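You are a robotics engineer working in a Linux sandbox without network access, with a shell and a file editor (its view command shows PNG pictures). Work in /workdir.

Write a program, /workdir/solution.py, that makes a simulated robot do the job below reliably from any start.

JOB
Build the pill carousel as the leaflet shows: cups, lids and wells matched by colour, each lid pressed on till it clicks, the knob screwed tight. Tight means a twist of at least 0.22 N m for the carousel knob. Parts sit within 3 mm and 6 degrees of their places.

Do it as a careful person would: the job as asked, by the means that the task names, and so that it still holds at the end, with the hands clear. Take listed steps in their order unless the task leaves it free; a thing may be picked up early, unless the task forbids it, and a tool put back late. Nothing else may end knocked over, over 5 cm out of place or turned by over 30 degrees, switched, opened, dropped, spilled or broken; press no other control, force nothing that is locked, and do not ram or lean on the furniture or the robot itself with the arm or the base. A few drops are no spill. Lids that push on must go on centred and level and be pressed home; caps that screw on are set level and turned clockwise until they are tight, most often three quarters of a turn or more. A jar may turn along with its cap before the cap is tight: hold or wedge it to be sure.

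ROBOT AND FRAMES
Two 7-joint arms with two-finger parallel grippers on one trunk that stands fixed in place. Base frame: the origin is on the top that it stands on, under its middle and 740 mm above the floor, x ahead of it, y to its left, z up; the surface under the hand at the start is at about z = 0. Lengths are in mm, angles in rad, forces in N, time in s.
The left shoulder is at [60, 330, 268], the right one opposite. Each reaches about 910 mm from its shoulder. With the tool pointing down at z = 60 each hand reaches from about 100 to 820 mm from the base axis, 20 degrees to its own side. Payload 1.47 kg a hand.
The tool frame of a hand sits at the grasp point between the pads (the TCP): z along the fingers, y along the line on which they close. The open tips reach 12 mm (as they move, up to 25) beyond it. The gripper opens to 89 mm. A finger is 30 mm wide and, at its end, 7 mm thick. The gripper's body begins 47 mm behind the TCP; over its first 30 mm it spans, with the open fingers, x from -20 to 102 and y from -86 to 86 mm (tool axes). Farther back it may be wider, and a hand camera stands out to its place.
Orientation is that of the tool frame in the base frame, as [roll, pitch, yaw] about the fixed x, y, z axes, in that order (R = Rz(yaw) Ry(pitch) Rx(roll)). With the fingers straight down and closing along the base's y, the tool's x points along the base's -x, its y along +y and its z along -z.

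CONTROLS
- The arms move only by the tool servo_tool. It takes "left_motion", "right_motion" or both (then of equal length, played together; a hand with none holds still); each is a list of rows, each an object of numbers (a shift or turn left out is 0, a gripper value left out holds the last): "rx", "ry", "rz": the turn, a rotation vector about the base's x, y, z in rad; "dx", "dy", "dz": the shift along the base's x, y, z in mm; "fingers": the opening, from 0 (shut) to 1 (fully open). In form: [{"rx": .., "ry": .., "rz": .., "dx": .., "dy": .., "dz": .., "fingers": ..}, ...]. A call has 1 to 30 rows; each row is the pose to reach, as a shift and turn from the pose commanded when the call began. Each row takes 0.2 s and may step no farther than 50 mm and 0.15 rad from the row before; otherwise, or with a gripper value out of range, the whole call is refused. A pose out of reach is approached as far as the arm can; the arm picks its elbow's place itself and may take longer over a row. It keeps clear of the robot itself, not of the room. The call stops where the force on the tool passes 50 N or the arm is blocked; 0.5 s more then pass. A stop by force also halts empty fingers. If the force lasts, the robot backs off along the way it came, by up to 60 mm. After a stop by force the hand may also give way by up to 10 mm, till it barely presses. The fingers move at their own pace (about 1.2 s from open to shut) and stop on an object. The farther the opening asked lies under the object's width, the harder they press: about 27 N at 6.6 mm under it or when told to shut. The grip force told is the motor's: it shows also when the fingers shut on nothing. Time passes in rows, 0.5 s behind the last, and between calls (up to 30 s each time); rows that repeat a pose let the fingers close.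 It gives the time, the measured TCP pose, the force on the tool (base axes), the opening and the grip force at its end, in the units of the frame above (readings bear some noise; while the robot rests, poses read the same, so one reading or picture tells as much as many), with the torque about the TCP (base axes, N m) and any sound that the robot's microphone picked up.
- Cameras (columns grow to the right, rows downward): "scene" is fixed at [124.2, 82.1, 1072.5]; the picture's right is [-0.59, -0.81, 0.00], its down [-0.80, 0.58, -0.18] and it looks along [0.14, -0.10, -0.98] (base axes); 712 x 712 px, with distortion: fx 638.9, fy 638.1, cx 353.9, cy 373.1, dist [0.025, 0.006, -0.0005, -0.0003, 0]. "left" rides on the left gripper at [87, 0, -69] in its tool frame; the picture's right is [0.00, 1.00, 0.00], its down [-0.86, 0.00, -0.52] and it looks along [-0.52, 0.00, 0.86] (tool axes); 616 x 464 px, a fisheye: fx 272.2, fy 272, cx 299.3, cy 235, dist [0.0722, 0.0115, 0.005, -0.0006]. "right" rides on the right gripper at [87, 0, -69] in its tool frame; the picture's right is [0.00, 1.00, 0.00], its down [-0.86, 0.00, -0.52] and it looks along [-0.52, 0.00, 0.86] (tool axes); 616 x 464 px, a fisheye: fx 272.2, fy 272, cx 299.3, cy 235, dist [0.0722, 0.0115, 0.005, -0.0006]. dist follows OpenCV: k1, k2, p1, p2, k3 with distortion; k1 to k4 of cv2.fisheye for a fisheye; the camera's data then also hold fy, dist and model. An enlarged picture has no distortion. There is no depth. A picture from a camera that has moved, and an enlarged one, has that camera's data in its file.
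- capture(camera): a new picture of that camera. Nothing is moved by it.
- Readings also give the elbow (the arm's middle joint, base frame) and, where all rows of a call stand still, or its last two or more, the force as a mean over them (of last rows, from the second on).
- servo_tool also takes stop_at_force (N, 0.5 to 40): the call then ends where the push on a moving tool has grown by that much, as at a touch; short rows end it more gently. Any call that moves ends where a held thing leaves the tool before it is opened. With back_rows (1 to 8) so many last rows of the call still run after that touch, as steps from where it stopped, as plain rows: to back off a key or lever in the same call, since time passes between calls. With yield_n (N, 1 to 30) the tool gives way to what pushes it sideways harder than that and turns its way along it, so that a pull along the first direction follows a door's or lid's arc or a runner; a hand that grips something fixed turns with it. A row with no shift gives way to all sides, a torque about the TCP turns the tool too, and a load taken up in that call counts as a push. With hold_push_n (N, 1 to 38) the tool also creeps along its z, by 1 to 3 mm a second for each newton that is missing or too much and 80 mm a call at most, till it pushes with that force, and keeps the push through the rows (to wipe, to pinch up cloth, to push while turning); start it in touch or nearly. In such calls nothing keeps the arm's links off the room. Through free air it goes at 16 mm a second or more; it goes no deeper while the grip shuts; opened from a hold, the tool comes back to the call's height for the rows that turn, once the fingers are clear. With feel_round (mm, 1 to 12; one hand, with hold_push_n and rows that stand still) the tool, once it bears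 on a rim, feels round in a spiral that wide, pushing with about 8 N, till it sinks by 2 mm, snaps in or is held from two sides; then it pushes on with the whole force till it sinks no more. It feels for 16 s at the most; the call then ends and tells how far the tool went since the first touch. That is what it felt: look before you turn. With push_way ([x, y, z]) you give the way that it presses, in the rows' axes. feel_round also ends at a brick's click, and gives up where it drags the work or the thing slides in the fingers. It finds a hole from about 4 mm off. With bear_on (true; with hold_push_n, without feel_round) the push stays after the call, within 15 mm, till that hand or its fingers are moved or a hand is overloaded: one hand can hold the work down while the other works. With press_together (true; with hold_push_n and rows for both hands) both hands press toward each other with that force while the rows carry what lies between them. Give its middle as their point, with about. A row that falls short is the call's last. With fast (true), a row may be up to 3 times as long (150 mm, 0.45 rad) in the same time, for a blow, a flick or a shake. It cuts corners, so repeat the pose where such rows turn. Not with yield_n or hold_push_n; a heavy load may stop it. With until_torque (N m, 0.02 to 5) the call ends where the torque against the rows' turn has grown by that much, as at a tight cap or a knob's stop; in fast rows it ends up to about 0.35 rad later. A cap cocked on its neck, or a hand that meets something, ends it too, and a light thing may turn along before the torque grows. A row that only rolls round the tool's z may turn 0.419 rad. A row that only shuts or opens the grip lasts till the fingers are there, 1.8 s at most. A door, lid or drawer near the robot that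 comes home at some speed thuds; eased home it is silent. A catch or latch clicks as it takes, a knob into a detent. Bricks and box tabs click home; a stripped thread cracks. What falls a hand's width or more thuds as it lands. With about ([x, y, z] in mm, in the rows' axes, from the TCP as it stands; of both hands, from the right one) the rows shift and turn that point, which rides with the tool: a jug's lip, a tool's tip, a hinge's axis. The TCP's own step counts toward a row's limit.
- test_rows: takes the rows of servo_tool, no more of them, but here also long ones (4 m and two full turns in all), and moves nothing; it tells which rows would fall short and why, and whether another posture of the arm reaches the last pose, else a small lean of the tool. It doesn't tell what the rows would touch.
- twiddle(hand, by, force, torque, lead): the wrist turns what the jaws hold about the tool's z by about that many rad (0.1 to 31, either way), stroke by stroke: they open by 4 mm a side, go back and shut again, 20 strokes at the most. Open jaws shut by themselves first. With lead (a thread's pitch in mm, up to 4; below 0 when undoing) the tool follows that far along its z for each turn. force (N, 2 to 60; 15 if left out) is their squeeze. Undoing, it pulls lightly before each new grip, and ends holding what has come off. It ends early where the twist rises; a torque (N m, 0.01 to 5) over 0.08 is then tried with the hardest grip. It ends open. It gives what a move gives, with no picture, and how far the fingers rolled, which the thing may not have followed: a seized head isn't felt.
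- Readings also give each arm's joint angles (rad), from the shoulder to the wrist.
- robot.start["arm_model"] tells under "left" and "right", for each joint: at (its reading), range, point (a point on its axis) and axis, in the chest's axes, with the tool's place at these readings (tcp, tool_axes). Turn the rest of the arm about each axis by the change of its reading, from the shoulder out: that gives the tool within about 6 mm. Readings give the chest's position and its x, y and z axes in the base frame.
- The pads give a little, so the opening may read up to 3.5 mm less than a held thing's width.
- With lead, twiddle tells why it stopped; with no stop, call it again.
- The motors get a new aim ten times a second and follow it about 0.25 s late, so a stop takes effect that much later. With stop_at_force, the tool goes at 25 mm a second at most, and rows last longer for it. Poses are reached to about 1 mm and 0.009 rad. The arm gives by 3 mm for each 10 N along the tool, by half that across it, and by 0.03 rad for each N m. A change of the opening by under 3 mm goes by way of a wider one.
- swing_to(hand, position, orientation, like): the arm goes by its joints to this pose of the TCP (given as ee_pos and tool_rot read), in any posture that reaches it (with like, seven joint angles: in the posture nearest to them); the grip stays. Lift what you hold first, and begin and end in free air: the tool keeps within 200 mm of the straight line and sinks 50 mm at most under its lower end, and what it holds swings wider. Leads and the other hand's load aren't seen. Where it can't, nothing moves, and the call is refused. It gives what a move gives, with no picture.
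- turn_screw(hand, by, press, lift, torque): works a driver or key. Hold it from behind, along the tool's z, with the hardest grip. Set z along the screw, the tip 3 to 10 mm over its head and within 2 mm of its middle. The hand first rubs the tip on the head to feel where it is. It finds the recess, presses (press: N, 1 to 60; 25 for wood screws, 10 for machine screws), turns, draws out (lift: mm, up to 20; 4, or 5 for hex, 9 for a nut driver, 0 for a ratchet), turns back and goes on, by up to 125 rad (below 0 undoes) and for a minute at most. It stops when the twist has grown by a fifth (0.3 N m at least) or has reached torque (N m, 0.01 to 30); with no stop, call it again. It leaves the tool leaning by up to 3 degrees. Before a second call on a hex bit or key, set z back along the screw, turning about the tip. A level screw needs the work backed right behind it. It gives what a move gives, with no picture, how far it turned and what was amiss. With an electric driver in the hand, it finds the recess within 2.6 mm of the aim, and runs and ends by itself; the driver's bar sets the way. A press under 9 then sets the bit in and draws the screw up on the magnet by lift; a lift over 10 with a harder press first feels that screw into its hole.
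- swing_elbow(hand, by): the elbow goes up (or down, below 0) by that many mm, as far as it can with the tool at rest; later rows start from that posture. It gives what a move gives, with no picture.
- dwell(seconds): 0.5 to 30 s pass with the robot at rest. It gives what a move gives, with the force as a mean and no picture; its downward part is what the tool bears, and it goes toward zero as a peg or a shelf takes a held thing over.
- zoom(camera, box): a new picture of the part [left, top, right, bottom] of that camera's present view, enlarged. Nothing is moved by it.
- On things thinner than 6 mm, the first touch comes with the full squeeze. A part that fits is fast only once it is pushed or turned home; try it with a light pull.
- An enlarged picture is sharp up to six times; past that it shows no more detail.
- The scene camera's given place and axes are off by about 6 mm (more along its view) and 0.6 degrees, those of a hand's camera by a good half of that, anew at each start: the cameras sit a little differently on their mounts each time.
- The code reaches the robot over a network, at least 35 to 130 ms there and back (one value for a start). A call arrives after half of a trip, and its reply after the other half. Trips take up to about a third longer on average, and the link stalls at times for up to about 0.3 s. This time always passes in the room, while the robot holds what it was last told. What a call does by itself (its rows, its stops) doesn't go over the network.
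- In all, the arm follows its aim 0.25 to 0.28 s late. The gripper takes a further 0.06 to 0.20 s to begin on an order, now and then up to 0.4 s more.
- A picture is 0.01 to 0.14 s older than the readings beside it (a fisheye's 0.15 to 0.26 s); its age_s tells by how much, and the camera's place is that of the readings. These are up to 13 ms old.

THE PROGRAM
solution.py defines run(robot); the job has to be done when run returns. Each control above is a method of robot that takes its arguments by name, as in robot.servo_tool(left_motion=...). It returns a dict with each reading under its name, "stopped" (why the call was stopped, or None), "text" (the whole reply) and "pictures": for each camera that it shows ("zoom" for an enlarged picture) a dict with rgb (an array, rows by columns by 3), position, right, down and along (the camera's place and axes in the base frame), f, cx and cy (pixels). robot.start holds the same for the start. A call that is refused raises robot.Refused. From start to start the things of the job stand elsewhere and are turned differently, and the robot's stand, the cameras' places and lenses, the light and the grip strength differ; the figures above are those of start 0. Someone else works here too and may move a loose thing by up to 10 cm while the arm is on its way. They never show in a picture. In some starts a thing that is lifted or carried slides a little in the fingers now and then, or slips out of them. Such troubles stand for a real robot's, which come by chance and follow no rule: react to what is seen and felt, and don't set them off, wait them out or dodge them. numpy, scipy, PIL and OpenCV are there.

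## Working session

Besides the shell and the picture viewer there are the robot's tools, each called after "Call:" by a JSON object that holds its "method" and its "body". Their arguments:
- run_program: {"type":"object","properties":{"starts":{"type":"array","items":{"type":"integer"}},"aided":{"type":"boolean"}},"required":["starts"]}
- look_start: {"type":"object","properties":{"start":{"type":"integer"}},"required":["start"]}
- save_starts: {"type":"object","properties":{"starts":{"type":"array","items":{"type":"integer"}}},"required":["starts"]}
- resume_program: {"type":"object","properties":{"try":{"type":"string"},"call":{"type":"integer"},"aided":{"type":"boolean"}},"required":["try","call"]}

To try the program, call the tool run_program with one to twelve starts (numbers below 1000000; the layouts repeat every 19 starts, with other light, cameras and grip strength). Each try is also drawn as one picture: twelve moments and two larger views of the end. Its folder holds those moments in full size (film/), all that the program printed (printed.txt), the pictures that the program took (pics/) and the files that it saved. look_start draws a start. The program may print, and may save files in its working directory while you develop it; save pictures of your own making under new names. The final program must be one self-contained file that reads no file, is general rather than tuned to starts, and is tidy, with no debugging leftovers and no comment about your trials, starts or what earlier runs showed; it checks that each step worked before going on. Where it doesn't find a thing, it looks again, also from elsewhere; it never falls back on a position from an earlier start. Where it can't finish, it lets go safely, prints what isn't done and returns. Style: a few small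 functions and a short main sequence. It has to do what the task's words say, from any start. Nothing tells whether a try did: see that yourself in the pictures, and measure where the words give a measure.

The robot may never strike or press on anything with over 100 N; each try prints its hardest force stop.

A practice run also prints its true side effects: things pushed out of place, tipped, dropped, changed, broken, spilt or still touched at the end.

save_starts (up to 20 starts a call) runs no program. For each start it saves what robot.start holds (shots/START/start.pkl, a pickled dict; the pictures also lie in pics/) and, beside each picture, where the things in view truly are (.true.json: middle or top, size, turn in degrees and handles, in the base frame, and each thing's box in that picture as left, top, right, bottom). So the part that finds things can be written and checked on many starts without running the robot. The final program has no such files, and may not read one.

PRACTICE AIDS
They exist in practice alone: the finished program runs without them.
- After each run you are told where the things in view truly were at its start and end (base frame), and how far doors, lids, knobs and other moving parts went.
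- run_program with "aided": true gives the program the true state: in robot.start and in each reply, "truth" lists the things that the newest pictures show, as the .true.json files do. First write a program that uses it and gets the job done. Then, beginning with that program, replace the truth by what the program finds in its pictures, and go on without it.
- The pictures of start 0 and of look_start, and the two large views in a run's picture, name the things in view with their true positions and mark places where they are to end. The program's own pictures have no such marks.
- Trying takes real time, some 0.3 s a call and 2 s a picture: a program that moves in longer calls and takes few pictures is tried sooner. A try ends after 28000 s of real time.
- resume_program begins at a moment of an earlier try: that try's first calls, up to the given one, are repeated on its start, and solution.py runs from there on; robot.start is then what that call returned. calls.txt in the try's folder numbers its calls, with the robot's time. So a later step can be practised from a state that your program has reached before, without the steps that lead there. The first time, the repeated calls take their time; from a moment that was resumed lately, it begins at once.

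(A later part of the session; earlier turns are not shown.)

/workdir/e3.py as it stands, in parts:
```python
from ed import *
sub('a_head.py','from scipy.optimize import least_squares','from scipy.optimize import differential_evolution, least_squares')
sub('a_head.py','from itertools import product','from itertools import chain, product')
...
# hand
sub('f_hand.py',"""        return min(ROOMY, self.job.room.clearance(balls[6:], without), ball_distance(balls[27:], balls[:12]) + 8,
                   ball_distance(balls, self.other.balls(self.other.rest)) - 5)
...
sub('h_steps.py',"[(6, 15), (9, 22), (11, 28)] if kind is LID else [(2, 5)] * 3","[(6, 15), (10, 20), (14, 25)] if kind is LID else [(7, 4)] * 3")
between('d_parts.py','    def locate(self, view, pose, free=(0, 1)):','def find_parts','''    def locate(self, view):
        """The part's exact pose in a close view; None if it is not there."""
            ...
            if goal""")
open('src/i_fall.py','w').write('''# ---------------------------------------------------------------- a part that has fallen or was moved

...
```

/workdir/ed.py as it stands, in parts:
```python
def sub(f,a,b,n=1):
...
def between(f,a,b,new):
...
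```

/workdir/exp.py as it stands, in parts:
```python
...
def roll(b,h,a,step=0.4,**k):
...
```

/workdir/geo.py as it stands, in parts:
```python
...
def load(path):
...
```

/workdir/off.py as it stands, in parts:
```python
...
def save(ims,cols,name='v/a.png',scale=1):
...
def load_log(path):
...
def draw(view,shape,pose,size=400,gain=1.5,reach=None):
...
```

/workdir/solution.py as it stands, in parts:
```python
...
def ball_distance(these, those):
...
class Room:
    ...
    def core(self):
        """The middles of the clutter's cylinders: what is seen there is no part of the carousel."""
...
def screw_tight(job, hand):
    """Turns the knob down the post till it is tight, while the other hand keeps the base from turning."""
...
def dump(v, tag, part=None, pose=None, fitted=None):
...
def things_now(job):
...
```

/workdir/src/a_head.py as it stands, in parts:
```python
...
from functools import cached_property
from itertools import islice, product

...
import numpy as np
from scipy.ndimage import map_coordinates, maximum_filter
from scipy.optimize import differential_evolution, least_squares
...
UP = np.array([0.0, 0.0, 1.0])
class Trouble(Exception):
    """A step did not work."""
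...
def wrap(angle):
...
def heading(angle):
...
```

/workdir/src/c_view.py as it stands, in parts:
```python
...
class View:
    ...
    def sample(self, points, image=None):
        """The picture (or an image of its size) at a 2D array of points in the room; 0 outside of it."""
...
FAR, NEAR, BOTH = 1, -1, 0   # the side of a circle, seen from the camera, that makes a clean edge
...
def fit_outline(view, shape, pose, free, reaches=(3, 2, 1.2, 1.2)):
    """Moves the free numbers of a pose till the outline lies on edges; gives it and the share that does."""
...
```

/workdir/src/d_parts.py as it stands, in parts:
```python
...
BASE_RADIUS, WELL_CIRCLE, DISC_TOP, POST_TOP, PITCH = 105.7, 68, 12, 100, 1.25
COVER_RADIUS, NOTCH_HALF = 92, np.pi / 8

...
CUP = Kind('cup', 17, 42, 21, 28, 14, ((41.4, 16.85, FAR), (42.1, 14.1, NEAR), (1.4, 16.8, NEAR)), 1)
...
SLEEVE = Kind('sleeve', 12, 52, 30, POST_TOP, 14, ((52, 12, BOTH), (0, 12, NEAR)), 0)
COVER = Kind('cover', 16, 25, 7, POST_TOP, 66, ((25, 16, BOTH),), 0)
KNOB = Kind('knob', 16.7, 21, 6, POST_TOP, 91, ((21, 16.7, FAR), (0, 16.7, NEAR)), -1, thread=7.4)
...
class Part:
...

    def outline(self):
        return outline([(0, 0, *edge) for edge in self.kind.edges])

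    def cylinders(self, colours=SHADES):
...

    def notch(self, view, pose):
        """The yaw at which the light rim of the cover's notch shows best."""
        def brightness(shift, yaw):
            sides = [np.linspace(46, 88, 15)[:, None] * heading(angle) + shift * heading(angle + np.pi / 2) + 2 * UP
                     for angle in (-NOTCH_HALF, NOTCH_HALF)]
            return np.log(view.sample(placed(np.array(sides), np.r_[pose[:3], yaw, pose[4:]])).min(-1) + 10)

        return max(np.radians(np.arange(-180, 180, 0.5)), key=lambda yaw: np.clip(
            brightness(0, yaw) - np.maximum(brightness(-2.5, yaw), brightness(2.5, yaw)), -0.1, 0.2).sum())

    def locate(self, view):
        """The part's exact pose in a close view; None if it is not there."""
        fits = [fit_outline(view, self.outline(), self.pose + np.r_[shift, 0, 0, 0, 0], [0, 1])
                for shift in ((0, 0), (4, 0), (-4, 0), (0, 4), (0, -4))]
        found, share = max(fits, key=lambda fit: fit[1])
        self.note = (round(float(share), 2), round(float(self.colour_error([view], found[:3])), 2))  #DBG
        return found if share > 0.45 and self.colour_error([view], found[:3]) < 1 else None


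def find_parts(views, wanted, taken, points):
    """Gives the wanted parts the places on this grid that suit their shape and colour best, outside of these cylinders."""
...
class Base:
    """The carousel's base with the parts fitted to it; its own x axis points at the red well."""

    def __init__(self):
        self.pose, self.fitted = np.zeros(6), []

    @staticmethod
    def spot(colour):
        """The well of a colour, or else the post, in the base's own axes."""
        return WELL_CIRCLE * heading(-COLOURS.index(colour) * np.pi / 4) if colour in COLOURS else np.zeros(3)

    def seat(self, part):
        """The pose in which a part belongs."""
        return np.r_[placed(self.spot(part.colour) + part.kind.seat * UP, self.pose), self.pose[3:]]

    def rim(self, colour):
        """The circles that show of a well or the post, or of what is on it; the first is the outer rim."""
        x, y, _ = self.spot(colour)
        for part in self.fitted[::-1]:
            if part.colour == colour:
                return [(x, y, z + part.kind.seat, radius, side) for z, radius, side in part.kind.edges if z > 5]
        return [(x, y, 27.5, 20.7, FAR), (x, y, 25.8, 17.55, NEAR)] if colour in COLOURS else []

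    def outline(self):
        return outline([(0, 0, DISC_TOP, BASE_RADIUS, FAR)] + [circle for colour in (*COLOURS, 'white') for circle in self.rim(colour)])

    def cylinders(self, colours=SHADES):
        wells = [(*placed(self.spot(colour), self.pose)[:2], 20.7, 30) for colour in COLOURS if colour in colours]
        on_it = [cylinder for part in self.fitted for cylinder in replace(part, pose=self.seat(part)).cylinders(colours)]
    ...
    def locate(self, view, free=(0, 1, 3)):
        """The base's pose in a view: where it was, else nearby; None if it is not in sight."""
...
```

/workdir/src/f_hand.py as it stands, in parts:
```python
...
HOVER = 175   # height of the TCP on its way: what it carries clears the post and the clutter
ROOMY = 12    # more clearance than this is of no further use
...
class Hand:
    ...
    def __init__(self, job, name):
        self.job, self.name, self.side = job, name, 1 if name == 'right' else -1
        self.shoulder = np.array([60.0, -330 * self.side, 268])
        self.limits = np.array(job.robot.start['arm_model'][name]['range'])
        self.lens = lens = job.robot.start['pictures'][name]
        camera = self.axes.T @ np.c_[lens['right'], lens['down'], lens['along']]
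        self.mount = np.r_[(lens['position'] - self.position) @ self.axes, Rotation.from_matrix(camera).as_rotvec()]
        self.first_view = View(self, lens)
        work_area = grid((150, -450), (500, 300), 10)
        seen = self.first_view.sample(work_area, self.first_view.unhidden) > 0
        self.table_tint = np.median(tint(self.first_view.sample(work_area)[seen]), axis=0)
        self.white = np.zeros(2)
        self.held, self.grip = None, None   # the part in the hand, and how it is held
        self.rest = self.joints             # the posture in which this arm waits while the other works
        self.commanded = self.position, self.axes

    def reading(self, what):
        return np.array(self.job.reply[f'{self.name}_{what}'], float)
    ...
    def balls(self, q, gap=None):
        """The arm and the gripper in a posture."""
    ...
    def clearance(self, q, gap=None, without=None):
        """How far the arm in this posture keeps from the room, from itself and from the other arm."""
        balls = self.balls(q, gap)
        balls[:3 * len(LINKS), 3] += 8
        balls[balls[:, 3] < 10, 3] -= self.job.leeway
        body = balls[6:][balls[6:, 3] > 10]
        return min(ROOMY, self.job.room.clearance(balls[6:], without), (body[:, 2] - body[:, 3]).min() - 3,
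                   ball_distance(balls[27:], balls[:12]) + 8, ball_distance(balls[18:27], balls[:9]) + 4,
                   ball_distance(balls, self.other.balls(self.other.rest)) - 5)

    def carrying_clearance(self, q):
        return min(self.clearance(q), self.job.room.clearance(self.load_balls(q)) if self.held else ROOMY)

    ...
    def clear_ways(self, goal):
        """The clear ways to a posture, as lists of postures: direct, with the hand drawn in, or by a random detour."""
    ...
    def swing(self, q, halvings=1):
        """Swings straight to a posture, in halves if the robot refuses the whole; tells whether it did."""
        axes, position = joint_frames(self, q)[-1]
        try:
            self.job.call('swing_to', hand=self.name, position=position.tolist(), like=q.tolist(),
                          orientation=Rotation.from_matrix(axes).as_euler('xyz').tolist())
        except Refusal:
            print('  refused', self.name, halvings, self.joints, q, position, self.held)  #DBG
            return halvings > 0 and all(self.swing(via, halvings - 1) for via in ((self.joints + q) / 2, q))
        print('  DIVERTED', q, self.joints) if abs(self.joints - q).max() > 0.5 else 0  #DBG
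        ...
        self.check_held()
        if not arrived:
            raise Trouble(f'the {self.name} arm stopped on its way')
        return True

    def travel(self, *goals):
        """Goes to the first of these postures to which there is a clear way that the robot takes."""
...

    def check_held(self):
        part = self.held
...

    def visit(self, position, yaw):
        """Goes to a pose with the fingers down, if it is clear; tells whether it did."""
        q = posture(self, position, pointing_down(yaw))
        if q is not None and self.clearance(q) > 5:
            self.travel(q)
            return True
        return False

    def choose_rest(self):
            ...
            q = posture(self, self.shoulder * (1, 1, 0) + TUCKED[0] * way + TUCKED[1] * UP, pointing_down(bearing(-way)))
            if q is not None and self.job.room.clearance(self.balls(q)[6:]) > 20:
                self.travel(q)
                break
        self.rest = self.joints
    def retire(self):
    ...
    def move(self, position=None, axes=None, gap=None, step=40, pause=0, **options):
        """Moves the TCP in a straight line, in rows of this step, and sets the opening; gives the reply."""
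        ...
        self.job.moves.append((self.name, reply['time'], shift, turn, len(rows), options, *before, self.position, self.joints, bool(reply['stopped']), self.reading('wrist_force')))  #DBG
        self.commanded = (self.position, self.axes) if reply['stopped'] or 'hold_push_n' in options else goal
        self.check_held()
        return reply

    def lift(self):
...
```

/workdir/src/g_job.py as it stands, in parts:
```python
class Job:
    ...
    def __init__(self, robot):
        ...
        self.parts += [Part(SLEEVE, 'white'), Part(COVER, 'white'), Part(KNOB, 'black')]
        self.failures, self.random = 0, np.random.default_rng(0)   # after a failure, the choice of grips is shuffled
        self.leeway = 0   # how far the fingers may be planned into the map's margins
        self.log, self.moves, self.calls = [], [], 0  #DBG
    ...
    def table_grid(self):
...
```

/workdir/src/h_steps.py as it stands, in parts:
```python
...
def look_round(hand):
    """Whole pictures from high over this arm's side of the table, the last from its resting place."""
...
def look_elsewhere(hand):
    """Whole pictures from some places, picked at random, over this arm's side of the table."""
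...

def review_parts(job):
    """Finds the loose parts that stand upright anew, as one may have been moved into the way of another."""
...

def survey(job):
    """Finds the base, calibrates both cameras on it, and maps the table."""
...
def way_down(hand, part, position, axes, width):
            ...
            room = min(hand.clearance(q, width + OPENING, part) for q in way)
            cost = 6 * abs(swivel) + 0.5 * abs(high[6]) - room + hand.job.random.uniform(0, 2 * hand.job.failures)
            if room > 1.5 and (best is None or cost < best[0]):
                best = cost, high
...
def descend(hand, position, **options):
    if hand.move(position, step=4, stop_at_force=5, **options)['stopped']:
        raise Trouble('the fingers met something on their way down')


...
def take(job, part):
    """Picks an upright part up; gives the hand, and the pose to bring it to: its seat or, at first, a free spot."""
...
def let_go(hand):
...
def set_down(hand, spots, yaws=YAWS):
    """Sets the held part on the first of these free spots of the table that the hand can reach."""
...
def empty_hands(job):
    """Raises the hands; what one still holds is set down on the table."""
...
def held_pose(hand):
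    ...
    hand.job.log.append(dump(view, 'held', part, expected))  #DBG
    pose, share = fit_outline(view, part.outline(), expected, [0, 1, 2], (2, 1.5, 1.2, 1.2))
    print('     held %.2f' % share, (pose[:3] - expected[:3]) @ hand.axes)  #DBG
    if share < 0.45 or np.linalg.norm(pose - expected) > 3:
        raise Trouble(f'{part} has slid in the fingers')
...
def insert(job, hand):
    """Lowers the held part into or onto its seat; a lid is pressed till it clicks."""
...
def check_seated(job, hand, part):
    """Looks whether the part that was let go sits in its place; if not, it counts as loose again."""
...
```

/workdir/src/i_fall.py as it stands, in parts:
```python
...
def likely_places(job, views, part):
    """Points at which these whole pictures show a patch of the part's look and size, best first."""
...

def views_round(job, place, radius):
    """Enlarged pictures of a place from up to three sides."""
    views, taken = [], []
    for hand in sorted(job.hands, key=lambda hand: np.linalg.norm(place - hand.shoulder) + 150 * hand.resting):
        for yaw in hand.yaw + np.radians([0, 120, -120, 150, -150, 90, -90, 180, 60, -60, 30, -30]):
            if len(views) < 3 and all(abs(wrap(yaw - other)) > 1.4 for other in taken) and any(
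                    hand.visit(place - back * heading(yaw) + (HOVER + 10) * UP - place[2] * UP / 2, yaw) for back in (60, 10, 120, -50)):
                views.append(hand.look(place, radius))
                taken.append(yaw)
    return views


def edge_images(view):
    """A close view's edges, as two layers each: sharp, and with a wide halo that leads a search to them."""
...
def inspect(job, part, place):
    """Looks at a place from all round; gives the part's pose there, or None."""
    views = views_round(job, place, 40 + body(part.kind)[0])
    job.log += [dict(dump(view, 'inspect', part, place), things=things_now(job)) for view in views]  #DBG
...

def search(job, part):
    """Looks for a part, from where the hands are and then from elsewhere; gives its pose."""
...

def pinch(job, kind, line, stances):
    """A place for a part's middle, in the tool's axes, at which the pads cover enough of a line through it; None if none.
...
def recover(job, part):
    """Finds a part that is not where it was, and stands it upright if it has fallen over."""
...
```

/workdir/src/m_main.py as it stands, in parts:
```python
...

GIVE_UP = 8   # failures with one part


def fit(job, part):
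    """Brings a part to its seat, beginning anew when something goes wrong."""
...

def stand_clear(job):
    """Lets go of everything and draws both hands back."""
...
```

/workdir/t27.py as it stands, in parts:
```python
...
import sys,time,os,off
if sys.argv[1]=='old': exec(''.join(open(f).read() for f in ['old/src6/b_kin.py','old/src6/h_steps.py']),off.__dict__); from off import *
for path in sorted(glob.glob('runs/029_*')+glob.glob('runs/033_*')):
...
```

```bash
cd /workdir; export OMP_NUM_THREADS=1; cat > t36.py <<'E'
from off import *
job,V=load_log('runs/038_start45'); h=job.hands[0]
S=pickle.load(open('self_q.pkl','rb'))
rows=[];keep=[]
for gap,look,z,tilt,r,q in S:
    b=h.balls(q,gap)
    D=np.linalg.norm(b[:,None,:3]-b[:,:3],axis=-1)-b[:,3:]-b[:,3]
    if D[18:27,:9].min()>25 and q[3]<3.16 and D[27:33,:12].min()>20: rows.append(D[33:,:12]); keep.append((gap,look,z,tilt,r,q))
D=np.array(rows); print(D.shape)
G=np.array(([0]*9+[1,2,3])*2+[4,5,6,6]); B=np.array([0,1,2,3,3,3,4,4,4,4,4,4])
def pred(p): return (D-p[:7][G][:,None]-np.r_[0,p[7:]][B]).reshape(len(D),-1).min(1)
best=min((least_squares(lambda p:np.r_[pred(p),0.02*(p-np.r_[[25]*7,[0]*4])],np.r_[[25.]*7,[0]*4]+np.random.default_rng(k).normal(0,8,11),loss='soft_l1',f_scale=3) for k in range(20)),key=lambda r:r.cost)
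print(best.x, np.percentile(pred(best.x),[0,5,25,50,75,95,100]))
for name,p in (('flat',np.r_[[25]*7,0,0,0,0]),('two',np.r_[[32]*7,0,-8,-14,-14])): print(name,np.percentile(pred(p),[0,5,25,50,75,95,100]))
# capsule model of the column
Bl=[h.balls(k[5],k[0])[33:] for k in keep]
def pred2(p):
    out=[]
    for b,d in zip(Bl,D):
        rad=np.hypot(*(b[:,:2]-h.shoulder[:2]).T); col=np.hypot(rad,(b[:,2]-p[1]).clip(0))-b[:,3]-p[0]
        out.append(min(col.min(),(d[:,3:]-p[2]).min()))
    return np.array(out)
r=least_squares(pred2,[85,150,15],loss='soft_l1',f_scale=3); print(r.x,np.percentile(pred2(r.x),[0,5,25,50,75,95,100]))
for z in (30,60,100,140,175,210):
    print(z,np.array([(np.hypot(*(b[:,:2]-h.shoulder[:2]).T)-b[:,3]).min() for b,k in zip(Bl,keep) if k[2]==z]).round())
E
python t36.py
```

```text
(159, 28, 12)
[ 33.01  36.84  28.89  24.75  25.    25.8   21.08 -11.08 -16.15 -15.7    0.  ] [-24.66 -11.64  -3.28   0.09   2.99   7.66  11.61]
flat [-36.48 -26.4  -17.25 -11.54  -6.37   6.32  10.31]
two [-29.48 -22.52 -13.86  -9.05  -3.4    1.91   3.92]
[ 75.29 177.46   9.84] [-21.32 -14.79  -3.56  -0.13   4.81  10.41  12.2 ]
30 [65. 85. 82. 78. 78. 86. 82. 65.]
60 [69. 85. 87. 87. 85. 63.]
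100 [75. 83. 86. 81. 86. 65. 75. 84. 59. 69.]
140 [57. 60. 64. 72. 71. 71. 74. 68. 76. 70. 75. 56. 74. 67. 71. 71. 72. 71. 74. 60. 65. 59. 57. 71. 71. 60.]
175 [65. 60. 62. 62. 59. 62. 66. 73. 66. 63. 61. 64. 73. 66. 62. 76. 69. 59. 75. 63. 60. 73. 67. 68. 73. 66. 55. 57. 62. 64. 61. 63. 66. 65. 71. 73. 60. 63. 59. 65. 72. 68. 73. 58. 60. 68. 60. 68. 72.
 60.]
210 [75. 60. 56. 55. 71. 67. 70. 71. 71. 72. 69. 70. 69. 65. 70. 65. 66. 74. 72. 67. 52. 55. 72. 50. 54. 54. 71. 66. 62. 64. 71. 71. 70. 67. 70. 67. 69. 71. 70. 72. 74. 76. 76. 70. 58. 53. 38. 56. 67.
 66. 72. 76. 52. 54. 62. 73. 72. 75. 53.]
```

```bash
cd /workdir; export OMP_NUM_THREADS=1; cat > t37.py <<'E'
from off import *
import glob
S=[]
for f in sorted(glob.glob('runs/03[3-8]_*')):
    try: job,V=load_log(f)
    except Exception as e: continue
    for i,v in enumerate(V):
        if v.tag=='held' and v.part.kind is COVER:
            row=f[5:]+' %3d '%i
            for circles,free in (([(25,16,BOTH)],[0,1]),([(25,16,BOTH),(4.5,92,FAR)],[0,1,2]),([(25,16,BOTH),(4.5,92,FAR)],[0,1,2,4,5])):
                pose,share=fit_outline(v,outline([(0,0,*c) for c in circles]),v.pose,free,(2,1.5,1.2,1.2))
                row+=' | %.2f %s'%(share,np.array2string(np.r_[(pose[:3]-v.pose[:3])@v.axes,np.degrees(np.r_[pose[4:],0]@v.axes)[:2] if len(free)>3 else []],precision=1,floatmode='fixed'))
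            print(row)
E
python t37.py
```

```text
037_start20  36  | 0.85 [-0.1  0.2  0.0] | 0.74 [ 0.5 -0.0  0.3] | 0.77 [0.5 0.1 0.2 0.1 0.1]
038_start41  82  | 0.67 [-0.4 -0.6  0.0] | 0.71 [ 1.2  0.0 -0.3] | 0.73 [ 1.1  0.3 -0.3  0.3  0.3]
038_start41  86  | 0.67 [-0.7  1.3  0.0] | 0.64 [ 1.0  0.2 -0.1] | 0.61 [ 0.8  0.3 -0.2  0.0  0.3]
038_start41  90  | 0.71 [-1.0  0.2  0.0] | 0.76 [ 0.6  0.1 -0.4] | 0.79 [ 0.6  0.3 -0.5  0.2  0.1]
038_start41  94  | 0.59 [-0.3  0.8  0.0] | 0.73 [0.9 0.2 0.1] | 0.72 [0.8 0.2 0.0 0.0 0.1]
038_start41  98  | 0.71 [ 0.1  0.2 -0.0] | 0.62 [ 0.9  0.4 -0.2] | 0.62 [ 1.0  0.4  0.1  0.1 -0.4]
038_start41 102  | 0.76 [-0.1  0.4  0.0] | 0.72 [ 0.8  0.2 -0.3] | 0.75 [ 0.5  0.3 -0.4  0.1  0.5]
038_start42  83  | 0.68 [ 0.1 -0.2  0.0] | 0.73 [ 0.6 -0.5  0.3] | 0.76 [ 0.6 -0.4  0.3  0.1  0.2]
038_start43  77  | 0.95 [-0.3 -0.5  0.0] | 0.74 [ 0.8  0.0 -0.0] | 0.76 [ 0.7 -0.0 -0.1 -0.0  0.3]
038_start45 111  | 0.57 [ 0.3 -0.0 -0.0] | 0.65 [0.8 0.2 0.3] | 0.62 [ 0.8  0.0  0.3 -0.2 -0.0]
038_start45 115  | 0.70 [ 0.0 -0.2 -0.0] | 0.71 [ 0.9 -0.1  0.1] | 0.71 [ 0.8 -0.1  0.1  0.0  0.1]
038_start45 119  | 0.90 [ 0.4 -0.1  0.0] | 0.68 [ 0.7 -0.2  0.3] | 0.69 [ 0.3 -0.0  0.4  0.2  0.9]
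038_start46  79  | 0.68 [ 0.9 -0.1 -0.0] | 0.64 [1.2 0.1 0.3] | 0.64 [ 1.0  0.1  0.3 -0.1  0.5]
038_start46  83  | 0.60 [ 0.2 -0.1  0.0] | 0.71 [ 0.4 -0.5  0.3] | 0.76 [ 0.4 -0.3  0.4  0.2  0.1]
038_start46  87  | 0.75 [ 0.5 -0.1  0.0] | 0.76 [0.9 0.0 0.3] | 0.84 [ 0.8 -0.1  0.3 -0.1  0.2]
038_start46  91  | 0.91 [-0.2 -0.1 -0.0] | 0.74 [ 0.5 -0.1  0.1] | 0.77 [ 0.5 -0.1  0.0 -0.0  0.1]
038_start46  96  | 0.70 [ 0.1 -0.0  0.0] | 0.78 [ 1.0 -0.0  0.2] | 0.76 [0.9 0.0 0.2 0.0 0.1]
038_start50  95  | 0.81 [-0.5  0.2  0.0] | 0.73 [0.3 0.1 0.1] | 0.76 [ 0.4  0.3  0.1  0.2 -0.2]
038_start51  85  | 0.60 [ 0.9 -0.2 -0.0] | 0.68 [1.1 0.2 0.4] | 0.70 [ 1.0 -0.0  0.3 -0.2  0.1]
038_start51  89  | 0.62 [ 0.5 -0.2  0.0] | 0.67 [ 1.0 -0.1  0.4] | 0.71 [ 0.9 -0.0  0.2  0.0  0.3]
038_start51  93  | 0.77 [ 0.0 -0.9  0.0] | 0.77 [ 0.8 -0.1  0.1] | 0.75 [ 0.9  0.0  0.1  0.1 -0.1]
038_start52  77  | 0.71 [ 0.3 -0.1 -0.0] | 0.62 [ 0.8 -0.1 -0.0] | 0.63 [ 0.6 -0.1  0.1 -0.2  1.1]
038_start53  89  | 0.60 [0.2 0.3 0.0] | 0.84 [ 0.8 -0.2  0.4] | 0.85 [ 0.7 -0.1  0.3  0.0  0.4]
038_start53  93  | 0.81 [-0.5 -0.6  0.0] | 0.81 [ 0.1 -0.1  0.2] | 0.84 [ 0.1 -0.1  0.1 -0.1  0.1]
038_start53  97  | 0.90 [ 2.8 -0.4 -0.0] | 0.57 [0.4 0.0 2.6] | 0.84 [ 0.8 -0.2  1.5 -0.2 -2.7]
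038_start54  94  | 0.52 [ 0.8 -0.3 -0.0] | 0.63 [ 0.9 -0.5  0.3] | 0.67 [0.6 0.2 0.6 0.8 1.2]
038_start54  98  | 0.64 [ 0.0 -0.2 -0.0] | 0.69 [ 1.0 -0.3  0.3] | 0.72 [ 0.7 -0.3  0.1 -0.1  0.5]
038_start55  82  | 0.45 [-0.3  0.8 -0.0] | 0.73 [ 1.1 -0.1  0.1] | 0.80 [1.0 0.2 0.1 0.3 0.3]
038_start55  86  | 0.81 [ 1.1 -0.2  0.0] | 0.52 [ 0.1 -0.1  1.2] | 0.79 [ 0.5  0.2  0.8  0.5 -1.8]
038_start55  91  | 0.73 [-0.3  0.5 -0.0] | 0.72 [0.8 0.0 0.1] | 0.74 [ 0.9  0.2  0.2  0.1 -0.1]
038_start55  95  | 0.57 [-0.1 -1.0  0.0] | 0.72 [ 1.0 -0.1  0.1] | 0.72 [ 1.0  0.2  0.2  0.3 -0.0]
038_start55  99  | 0.45 [ 2.3  1.9 -0.0] | 0.22 [-0.1  0.1  2.6] | 0.76 [ 0.7  0.2  3.4  0.3 -3.0]
038_start55 103  | 0.67 [-0.4 -0.0 -0.0] | 0.72 [0.8 0.3 0.2] | 0.74 [ 0.8  0.3  0.3  0.0 -0.1]
038_start56  87  | 0.95 [ 0.3 -0.1 -0.0] | 0.78 [ 0.6 -0.2  0.4] | 0.78 [ 0.7 -0.1  0.4  0.1 -0.0]
```

```bash
cd /workdir; export OMP_NUM_THREADS=1; cat > t38.py <<'E'
from off import *
import glob, collections
R=collections.defaultdict(list)
for f in sorted(glob.glob('runs/03[0-8]_*')):
    try: job,V=load_log(f)
    except Exception as e: continue
    for i,v in enumerate(V):
        if v.tag=='held':
            k=v.part.kind; shape=outline([(0,0,*c) for c in k.edges+((4.5,92,FAR),)*(k is COVER)])
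            fits=[fit_outline(v,shape,v.pose,[0,1,2],r) for r in ((1,1,1),(2,1.5,1.2,1.2))]
            d=[np.r_[(p[:3]-v.pose[:3])@v.axes,s] for p,s in fits]
            best=max(d,key=lambda x:x[3]-0.03*np.linalg.norm(x[:3]))
            R[k.name].append(np.r_[best])
            if best[3]<0.55 or np.linalg.norm(best[:3])>1.6 or np.linalg.norm(d[1][:3])>2.5: print(f[5:],i,v.part,d[0],d[1])
for k,r in R.items(): print(k,len(r),'\n',np.percentile(r,[2,50,98],axis=0))
E
python t38.py
```

```text
038_start45 58 the pink cup [ 0.54 -0.12 -0.35  0.91] [-1.33 -0.21  3.09  0.85]
038_start45 61 the pink cup [ 0.31 -0.08 -0.3   0.85] [-1.47 -0.05  3.11  0.77]
038_start45 64 the pink cup [ 0.57 -0.11 -0.39  0.87] [-1.23 -0.15  2.96  0.83]
038_start46 34 the pink cup [ 0.32 -0.11 -0.29  0.91] [-1.36 -0.22  2.98  0.83]
038_start46 37 the pink cup [ 0.11 -0.   -0.49  0.83] [-1.24  0.09  2.63  0.69]
038_start50 33 the pink cup [ 0.3   0.33 -0.32  0.94] [-1.56  0.35  3.19  0.79]
038_start50 36 the pink cup [ 0.35  0.28 -0.45  0.91] [-1.61  0.41  3.1   0.73]
038_start50 39 the pink cup [ 0.33  0.23 -0.13  0.93] [-1.39  0.32  3.28  0.85]
038_start50 42 the pink cup [ 0.46  0.2  -0.34  0.89] [-1.34  0.21  3.    0.81]
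038_start51 48 the purple cup [-3.    0.01  2.99  0.41] [-1.36  0.11 -1.48  0.53]
038_start53 97 the white cover [0.45 0.98 0.61 0.35] [0.41 0.03 2.55 0.57]
038_start55 34 the pink cup [ 0.05  0.27 -0.37  0.81] [-1.68  0.27  2.83  0.68]
038_start55 37 the pink cup [0.25 0.25 0.   0.83] [-1.53  0.21  3.11  0.75]
038_start55 86 the white cover [0.13 0.12 1.1  0.52] [ 0.07 -0.07  1.2   0.52]
038_start55 99 the white cover [ 0.1  -1.32 -0.45  0.15] [-0.06  0.05  2.61  0.22]
038_start56 39 the pink cup [ 0.21  0.03 -0.06  0.94] [-1.49  0.2   3.28  0.76]
038_start56 42 the pink cup [0.13 0.01 0.27 0.87] [-1.16  0.19  3.35  0.62]
cup 112 
 [[-0.37 -0.44 -0.69  0.73]
 [ 0.24  0.01 -0.23  0.94]
 [ 0.75  0.43  0.25  1.  ]]
sleeve 13 
 [[-0.72 -0.42  0.26  0.85]
 [-0.39  0.    0.56  0.95]
 [-0.03  0.47  1.06  1.  ]]
cover 34 
 [[ 0.03 -0.52 -0.35  0.42]
 [ 0.83 -0.03  0.23  0.73]
 [ 1.19  0.28  2.57  0.82]]
knob 11 
 [[-0.25 -0.32 -0.48  0.81]
 [ 0.21  0.02 -0.31  0.87]
 [ 0.64  0.35  0.03  0.96]]
lid 96 
 [[-0.61 -0.42 -0.52  0.72]
 [ 0.05  0.12  0.08  0.82]
 [ 0.7   0.52  0.53  0.95]]
```

```bash
cd /workdir; export OMP_NUM_THREADS=1; grep -A6 "take the purple cup" runs/038_start51/printed.txt | cut -c1-130; python - <<'E'
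from off import *
job,V=load_log('runs/038_start51'); v=V[48]
save([draw(v,v.part.outline(),v.pose,size=700,gain=2.5),draw(V[46],v.part.outline(),V[46].pose,size=700,gain=2.5)],2)
E
```

```text
378 take the purple cup left [215.04  92.57   0.     0.     0.     0.  ] (0.91, 0.29) tilt -0.00 gap 32.8 grip Grip(foot=array([ 0
     base [341.78 -77.87   3.08] (0.72, 0.97)
     held 0.53 [-1.36  0.11 -1.48]
     in [-0.28  0.01 -4.3 ] [-0.9 -0.1  1.3] False
     seated 0.98 
-- call 216 state 7
411 take the blue cup left [396.31 161.71   0.     0.     0.     0.  ] (0.91, 0.38) tilt 0.00 gap 34.0 grip Grip(foot=array([ 0.09
```

View /workdir/v/a.png

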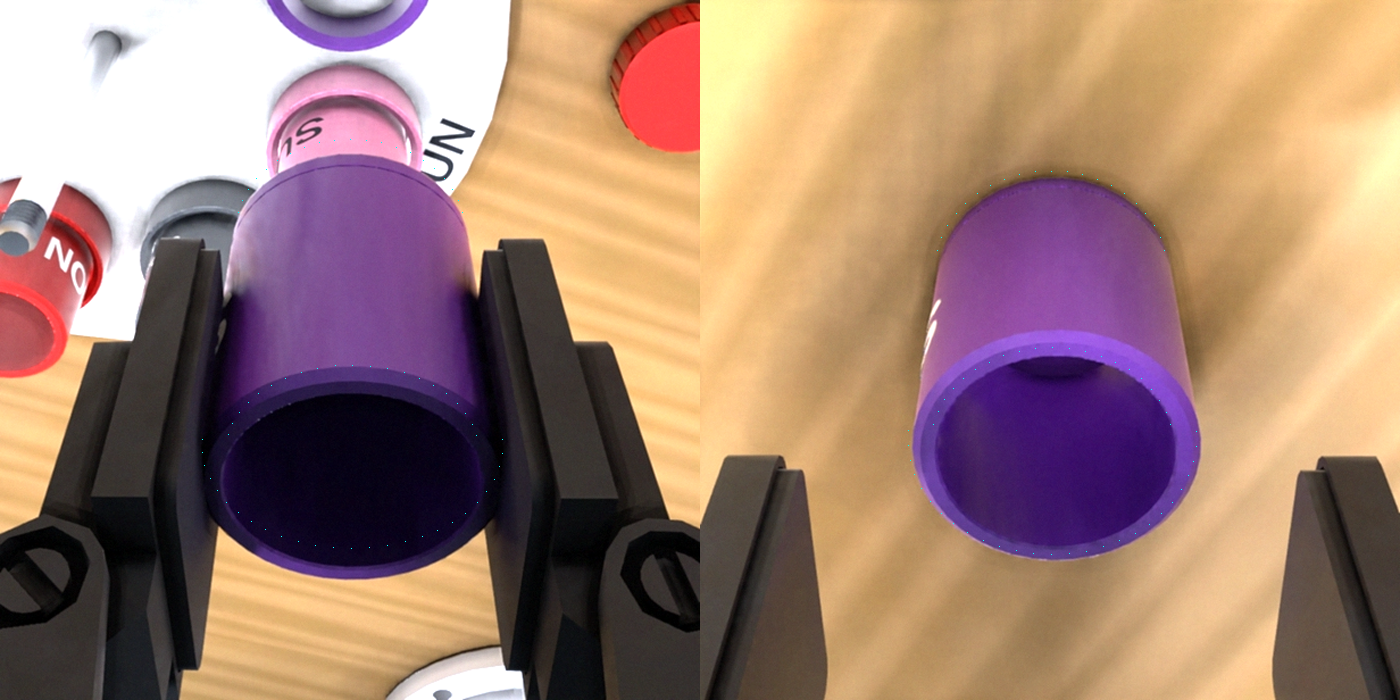

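```bash
cd /workdir; export OMP_NUM_THREADS=1; cat ed.py; cat > t39.py <<'E'
from off import *
import glob
from scipy.ndimage import uniform_filter1d
def scores(view, pose):
    yaws = np.radians(np.arange(0, 360, 0.5))
    def rim(radii, across):
        points = pose[:3] + 2 * UP + np.multiply.outer(radii, heading(yaws))
        on, *beside = (np.log(view.sample(points + shift * heading(yaws + across)).min(-1) + 10) for shift in (0, -2.5, 2.5))
        return np.clip(on - np.max(beside, axis=0), -0.1, 0.2) * view.sample(points, view.unhidden)
    sides = rim(np.linspace(46, 88, 15), np.pi / 2).mean(0)
    mouth = uniform_filter1d(rim(np.arange(89, 93), 0).max(0), 80, mode='wrap')
    inner = uniform_filter1d(rim(np.arange(41, 46), 0).max(0), 80, mode='wrap')
    return yaws, np.roll(sides, 45) + np.roll(sides, -45), mouth, inner
for f in sorted(glob.glob('runs/03[0-8]_*')):
    try: job,V=load_log(f)
    except Exception as e: continue
    c=Part(COVER,'white'); out=[]
    for i,v in enumerate(V):
        if v.tag=='take' and v.part.kind is COVER and v.tcp[2]>165:
            c.pose=v.pose; p=c.locate(v)
            if p is None: continue
        elif v.tag=='base' and v.fitted==18 and V[i-1].tag=='held':
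            job.base.pose=v.pose; p=job.base.seat(c)
        else: continue
        yaws,s,m,n=scores(v,p); row='%s %s old %.1f'%(f[5:],v.tag,np.degrees(wrap(c.notch(v,p)-p[3])))
        for t in (s,s-m,s-m+n):
            k=t.argmax(); other=t[abs(wrap(yaws-yaws[k]))>0.2].max(); row+=' | %6.1f %.2f %.2f'%(np.degrees(wrap(yaws[k]-p[3])),t[k],t[k]-other)
        if v.tag=='base' or t[k]-other<0.25: print(row)
E
python t39.py
```

```text
def sub(f,a,b,n=1):
    f='/workdir/src/'+f
    s=open(f).read(); assert s.count(a)>=1,(f,a); open(f,'w').write(s.replace(a,b) if n==0 else s.replace(a,b,n))
def between(f,a,b,new):
    f='/workdir/src/'+f
    s=open(f).read(); i=s.index(a); j=len(s) if b is None else s.index(b,i+1); open(f,'w').write(s[:i]+new+s[j:])
037_start20 base old -0.5 |   -0.5 0.24 0.07 |   -0.5 0.21 0.12 |   -0.5 0.29 0.20
038_start41 base old -0.1 |   -0.1 0.32 0.17 |   -0.1 0.28 0.21 |   -0.1 0.45 0.36
038_start42 base old 0.0 |    0.0 0.16 0.07 |    0.0 0.13 0.12 |    0.0 0.31 0.25
038_start43 base old 0.1 |    0.1 0.18 0.03 |    0.1 0.21 0.11 |    0.1 0.40 0.26
038_start45 base old 0.8 |    0.8 0.36 0.20 |    0.8 0.31 0.26 |    0.8 0.51 0.42
038_start46 base old 44.9 |   44.9 0.19 0.03 |   -0.1 0.16 0.15 |   -0.1 0.31 0.20
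038_start46 base old -0.8 |   -0.8 0.25 0.10 |   -0.8 0.23 0.10 |   -0.8 0.41 0.28
038_start50 base old -0.2 |   -0.2 0.27 0.10 |   -0.2 0.27 0.15 |   -0.2 0.45 0.32
038_start51 base old 1.3 |    1.3 0.16 0.03 |    1.3 0.11 0.00 |    1.3 0.29 0.17
038_start52 base old -0.4 |   -0.4 0.27 0.14 |   -0.4 0.23 0.19 |   -0.4 0.43 0.32
038_start53 base old -11.7 |  -11.7 0.21 0.10 |  -11.7 0.21 0.13 |  -11.7 0.31 0.09
038_start54 base old 0.1 |    0.1 0.29 0.18 |    0.1 0.32 0.26 |    0.1 0.51 0.39
038_start55 base old -3.3 |   -3.3 0.21 0.11 |   -3.3 0.20 0.06 |   -3.3 0.36 0.18
038_start55 base old 0.2 |    0.2 0.27 0.12 |    0.2 0.26 0.28 |    0.2 0.43 0.35
038_start56 base old 0.4 |    0.4 0.17 0.05 |    0.4 0.18 0.13 |    0.4 0.36 0.25
```

```bash
cd /workdir; export OMP_NUM_THREADS=1; cat > e1.py <<'E'
from ed import *
sub('a_head.py','import map_coordinates, maximum_filter','import map_coordinates, maximum_filter, uniform_filter1d')
between('d_parts.py','    def notch(','    def locate(self, view):','''    @staticmethod
    def notch(view, pose):
        """The yaw at which the cover's light rim shows best round the notch, and least across its mouth."""
        yaws = np.radians(np.arange(0, 360, 0.5))

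        def rim(radii, across):
            points = pose[:3] + 2 * UP + np.multiply.outer(radii, heading(yaws))
            on, *beside = (np.log(view.sample(points + shift * heading(yaws + across)).min(-1) + 10) for shift in (0, -2.5, 2.5))
            return np.clip(on - np.max(beside, axis=0), -0.1, 0.2) * view.sample(points, view.unhidden)

        sides, half = rim(np.linspace(46, 88, 15), np.pi / 2).mean(0), len(yaws) // 16
        bottom, mouth = (uniform_filter1d(rim(radii, 0).max(0), 2 * half - 10, mode='wrap') for radii in (range(41, 46), range(89, 93)))
        return yaws[(np.roll(sides, half) + np.roll(sides, -half) + bottom - mouth).argmax()]

''')
sub('d_parts.py','COVER_RADIUS, NOTCH_HALF = 92, np.pi / 8','COVER_RADIUS = 92')
sub('d_parts.py','''    def outline(self):
        return outline([(0, 0, *edge) for edge in self.kind.edges])
''','''    def outline(self, *more):
        return outline([(0, 0, *edge) for edge in (*self.kind.edges, *more)])
''')
sub('h_steps.py','''    pose, share = fit_outline(view, part.outline(), expected, [0, 1, 2], (2, 1.5, 1.2, 1.2))
''','''    shape = part.outline((4.5, COVER_RADIUS, FAR)) if part.kind is COVER else part.outline()
    pose, share = max((fit_outline(view, shape, expected, [0, 1, 2], reaches) for reaches in ((1, 1, 1), (2, 1.5, 1.2, 1.2))),
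                      key=lambda fit: fit[1] - 0.03 * np.linalg.norm(fit[0] - expected))
''')
sub('h_steps.py','if share < 0.45 or np.linalg.norm(pose - expected) > 3:','if share < 0.55 or np.linalg.norm(pose - expected) > 2.2:')
between('h_steps.py','def review_parts','def survey','''def review_parts(job, known):
    """Finds the other upright loose parts anew, as one may have been moved into the way of this one."""
    views = [view for hand in job.hands for view in look_round(hand) + look_elsewhere(hand)]
    find_parts(views, [part for part in job.loose if not part.fallen and part is not known],
               job.base.cylinders() + job.room.core() + known.cylinders(), job.table_grid())


''')
sub('m_main.py','review_parts(job)','review_parts(job, part)')
# the arm's own column
between('f_hand.py','        balls = self.balls(q, gap)\n','    def carrying_clearance','''        balls, others = self.balls(q, gap), self.other.balls(self.other.rest)
        from_columns = ball_distance(balls[33:], np.r_[balls[:3], others[:3]]) - 22   # the robot keeps its grippers well off them
        balls[:33, 3] += 8
        balls[balls[:, 3] < 10, 3] -= self.job.leeway
        body = balls[6:][balls[6:, 3] > 10]
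        return min(ROOMY, self.job.room.clearance(balls[6:], without), (body[:, 2] - body[:, 3]).min() - 3,
                   ball_distance(balls[27:], balls[:12]) + 2, ball_distance(balls[18:27], balls[:9]) + 4,
                   ball_distance(balls, others) - 5, from_columns + self.job.leeway)

''')
sub('f_hand.py','''        if not arrived:
            raise Trouble(f'the {self.name} arm stopped on its way')
        return True
''','''        if not arrived and halvings and 'left the tool' in str(self.job.reply['stopped']):   # a late word of an earlier loss
            return self.swing(q, 0)
        if not arrived:
            raise Trouble(f'the {self.name} arm stopped on its way')
        return True
''')
between('f_hand.py','    def travel(','    def check_held','''    def arrives(self, goal):
        """Goes to a posture if there is a clear way that the robot takes; tells whether it did."""
        self.other.retire()
        for passed_over in range(2):
            way = next(islice(self.clear_ways(goal), passed_over, None), None)
            if way is None:
                break
            if all(self.swing(q) for q in way):
                return True
        return False

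    def travel(self, *goals):
        """Goes to the first of these postures at which it can arrive."""
        for self.goal in goals:
            if self.arrives(self.goal):
                return
        raise Trouble(f'the {self.name} arm has no clear way')

''')
sub('f_hand.py','''        if q is not None and self.clearance(q) > 5:
            self.travel(q)
            return True
        return False
''','''        return q is not None and self.clearance(q) > 5 and self.arrives(q)
''')
sub('f_hand.py','''self.job.room.clearance(self.balls(q)[6:]) > 20:
                self.travel(q)
                break''','''self.job.room.clearance(self.balls(q)[6:]) > 20 and self.arrives(q):
                break''')
sub('f_hand.py','''        self.commanded = self.position, self.axes

    def reading''','''        self.goal = self.joints             # the posture to which it last set out
        self.commanded = self.position, self.axes

    def reading''')
sub('f_hand.py','''        self.commanded = (self.position, self.axes) if reply['stopped'] or 'hold_push_n' in options else goal
        self.check_held()
        return reply
''','''        short = reply['stopped'] or 'hold_push_n' in options or 'out of reach' in reply['text']
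        self.commanded = (self.position, self.axes) if short else goal
        self.check_held()
        return reply
''')
sub('h_steps.py','''    if hand.move(position, step=4, stop_at_force=5, **options)['stopped']:
        raise Trouble('the fingers met something on their way down')
''','''    if hand.move(position, step=4, stop_at_force=5, **options)['stopped'] or np.linalg.norm(hand.position - position) > 3.5:
        raise Trouble('the fingers did not get down')
''')
sub('h_steps.py','''            cost = 6 * abs(swivel) + 0.5 * abs(high[6]) - room + hand.job.random.uniform(0, 2 * hand.job.failures)
''','''            shunned = sum(np.exp(-((high - q) ** 2).sum()) for q in hand.failed) + hand.job.random.uniform(0, len(hand.failed) / 6)
            cost = 6 * abs(swivel) + 0.5 * abs(high[6]) - room + 6 * shunned
''')
sub('f_hand.py','''        self.goal = self.joints             # the posture to which it last set out
''','''        self.goal, self.failed = self.joints, []   # the posture to which it last set out, and those of failed attempts
''')
sub('g_job.py','''        self.failures, self.random = 0, np.random.default_rng(0)   # after a failure, the choice of grips is shuffled
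''','''        self.random = np.random.default_rng(0)
''')
between('m_main.py','def fit(','def stand_clear','''def attempt(job, part):
    """Brings a part to its seat, by way of a free spot if one grip does not do."""
    if part.pose is None or part.fallen:
        recover(job, part)
    hand, goal = take(job, part)
    for _ in range(2):
        if goal[2] == 0:
            set_down(hand, [goal])
            hand, goal = take(job, part)
    insert(job, hand)
    if part.kind is KNOB:
        screw_tight(job, hand)
    job.base.fitted.append(part)
    let_go(hand)
    if part.kind in (CUP, SLEEVE, COVER):
        check_seated(job, hand, part)


def fit(job, part):
    """Makes attempts at a part, each from other postures than those that failed, till it is in its place."""
    for hand in job.hands:
        hand.failed = []
    for failures in range(GIVE_UP):
        try:
            empty_hands(job)
            if failures in (3, 6):
                review_parts(job, part)
            attempt(job, part)
        except Trouble as trouble:
            print('AGAIN', trouble)  #DBG
            reason = trouble
            for hand in job.hands:
                hand.failed.append(hand.goal)
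        if part in job.base.fitted:
            return
    raise Trouble(f'{part} could not be fitted: {reason}')


''')
sub('m_main.py','GIVE_UP = 8 ','GIVE_UP = 10 ')
between('i_fall.py','def views_round','def edge_images','''def views_round(job, place, radius):
    """Yields enlarged pictures of a place, each from another side."""
    taken = []
    for hand in sorted(job.hands, key=lambda hand: np.linalg.norm(place - hand.shoulder) + 150 * hand.resting):
        for yaw in hand.yaw + np.radians([0, 120, -120, 150, -150, 90, -90, 180, 60, -60, 30, -30]):
            if all(abs(wrap(yaw - other)) > 1.4 for other in taken) and any(
                    hand.visit(place * (1, 1, 0.5) - back * heading(yaw) + (HOVER + 10) * UP, yaw) for back in (60, 10, 120, -50, 180)):
                taken.append(yaw)
                yield hand.look(place, radius)


''')
sub('i_fall.py','views = views_round(job, place, 40 + body(part.kind)[0])','views = list(islice(views_round(job, place, 40 + body(part.kind)[0]), 3))')
between('i_fall.py','def search(','def pinch','''def on_its_seat(job, part):
    """The pose of a part that has dropped onto its seat; None if it is not there."""
    seated = replace(part, pose=job.base.seat(part) + np.r_[part.kind.thread * UP, 0, 0, 0])
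    view = next(views_round(job, seated.pose[:3], 60), None)
    return view and seated.locate(view)


def search(job, part):
    """Looks for a part from where the hands are, on its seat, and then from elsewhere; gives its pose."""
    views, tried = [hand.look() for hand in job.hands if not hand.resting], []
    if (pose := on_its_seat(job, part)) is not None:
        print('  on its seat', part, pose)  #DBG
        return pose
    for more in chain([[]] if views else [], (look(hand) for look in (look_round, look_elsewhere) for hand in job.hands)):
        views += more
        job.log += [dict(dump(view, 'search', part), things=things_now(job)) for view in views if not hasattr(view, 'logged') and not setattr(view, 'logged', 1)]  #DBG
        for place in likely_places(job, views, part)[:4]:
            if all(np.linalg.norm((place - other)[:2]) > 25 for other in tried):
                tried.append(place)
                if (pose := inspect(job, part, place)) is not None:
                    return pose
    raise Trouble(f'{part} is not to be found')


''')
sub('a_head.py','import islice, product','import chain, islice, product')
E
python e1.py && sh build.sh && python -c "import ast;ast.parse(open('solution.py').read());print('ok')"; grep -n "failures" src/* exp_drop.py exp_flip.py t27.py; cat t27.py; cat exp_drop.py
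```

```text
ok
src/m_main.py:3:GIVE_UP = 10   # failures with one part
src/m_main.py:28:    for failures in range(GIVE_UP):
src/m_main.py:31:            if failures in (3, 6):
from off import *
import sys,time,os,off
if sys.argv[1]=='old': exec(''.join(open(f).read() for f in ['old/src6/b_kin.py','old/src6/h_steps.py']),off.__dict__); from off import *
for path in sorted(glob.glob('runs/029_*')+glob.glob('runs/033_*')):
    job,V=load_fall(path); V=[v for v in V if v.tag=='survey']; c='/tmp/map_%s.pkl'%path[-2:]
    if not os.path.exists(c):
        job.room=Room(V,[]); map_table(job,V); pickle.dump(([p.pose for p in job.parts],job.room.back,job.room.right,job.room.clutter),open(c,'wb'))
    poses,job.room.back,job.room.right,job.room.clutter=pickle.load(open(c,'rb')); job.room.things=[job.base,*job.parts]
    for p,pose in zip(job.parts,poses): p.pose=pose
    job.robot=KinRobot(job.robot.start); job.robot.r.update(text='',stopped=None)
    for h in job.hands: h.choose_rest()
    t=time.time(); out=''
    for p in list(job.loose):
        plan=choose_carry(job,p)
        if plan is None: out+=f' {p.colour[:2]}{p.kind.name[0]}:NONE'
        else:
            hand,q,goal=plan; tilt=np.arcsin(joint_frames(hand,q)[-1][0][2,0]); c=plan_carry(job,p,[goal],tilt)[0]
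            if not goal[2] or c>0: out+=f' {p.colour[:2]}{p.kind.name[0]}:{hand.name[0]}{c:.0f}'+('' if goal[2] else f'/{tilt:.2f}')
        p.pose=None; job.base.fitted.append(p)
    print(path[-2:],'%.0fs'%(time.time()-t),out,flush=True)


def tell(job, part, where):
    for thing in job.robot.last or []:
        if part.colour in thing['name'] and part.kind.name == thing['name'].split()[-1] or part.colour in ('white', 'black') and part.kind.name in thing['name']:
            print('  TRUTH', where, {k: thing.get(k) for k in ('name', 'centre', 'yaw', 'tilt', 'foot_top_z')})
            return thing


_inspect = inspect
def inspect(job, part, place):
    n = len(job.log)
    pose = _inspect(job, part, place)
    truth = tell(job, part, 'inspect')
    for d in job.log[n:]: d['truth'] = truth
    if pose is not None: print('  FOUND middle', placed(UP * body(part.kind)[1] / 2, pose), 'lean %.0f toward %.0f' % (np.degrees(np.linalg.norm(pose[4:])), np.degrees(wrap(pose[3]))))
    return pose


def drop(job, part, mode, rng):
    hand = None
    if mode == 'flip':
        plan = grips(job, part, np.pi / 2)
        if plan:
            hand, above, position, grip = plan[0]
            hand.travel(above)
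            hand.move(gap=grip.width + OPENING, pause=2)
            pick_up(hand, part, position, grip)
            t0 = np.arcsin(hand.axes[2, 0]); tilt = t0 + np.sign(grip.tilt - t0) * (2.3 if grip.tilt > t0 else 2.1)
    if hand is None:
        hand, goal = take(job, part)
        tilt = 1.35 if mode in ('side', 'flip') else rng.uniform(-0.3, 0.3)
    spots = free_spots(job, part)[:40:2]
    for k in range(400):
        spot = spots[rng.integers(len(spots))][:3] + (125 + k / 8) * UP
        if mode == 'base':
            spot = job.base.pose[:3] + rng.uniform(30, 100) * heading(rng.uniform(0, 7)) + HOVER * UP
        q = posture(hand, spot, pointing_down(rng.uniform(-4, 4), tilt), rng.uniform(-1, 1))
        if q is not None and hand.clearance(q) > 8:
            with suppress(Trouble):
                hand.travel(q)
                break
    print('DROP', part, mode, spot, 'tilt %.2f' % tilt)
    hand.move(gap=89, pause=6)


def run(robot):
    class Proxy:
        last = None
        def __getattr__(self, what):
            f = getattr(robot, what)
            if what not in ('zoom', 'capture'): return f
            def g(**k):
                r = f(**k); self.last = r.get('truth'); return r
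            return g
    t0 = time.time()
    job = load_state(Proxy(), *RESUME) if RESUME else Job(Proxy())
    rng = np.random.default_rng(int(abs(job.hands[0].position[0]) * 10) + SEED)
    try:
        if not RESUME:
            survey(job)
        for part in job.loose[:COUNT]:
            save_state(job, len(job.base.fitted))
            mode = MODES(job.parts.index(part), rng)
            try:
                if mode: drop(job, part, mode, rng)
            except Trouble as trouble:
                print('DROPPED', trouble)
            try:
                fit(job, part)
            except Trouble as trouble:
                print('TROUBLE', trouble)
                if part.kind is not LID: break
    finally:
        stand_clear(job)
        print('\n' * 3000 + 'END', job.reply['time'], time.time() - t0, len(job.base.fitted))
        pickle.dump(dict(start=job.robot.start, views=job.log, moves=job.moves, mounts={h.name: (h.mount, h.white) for h in job.hands}, base=job.base.pose), open('views.pkl', 'wb'))
```

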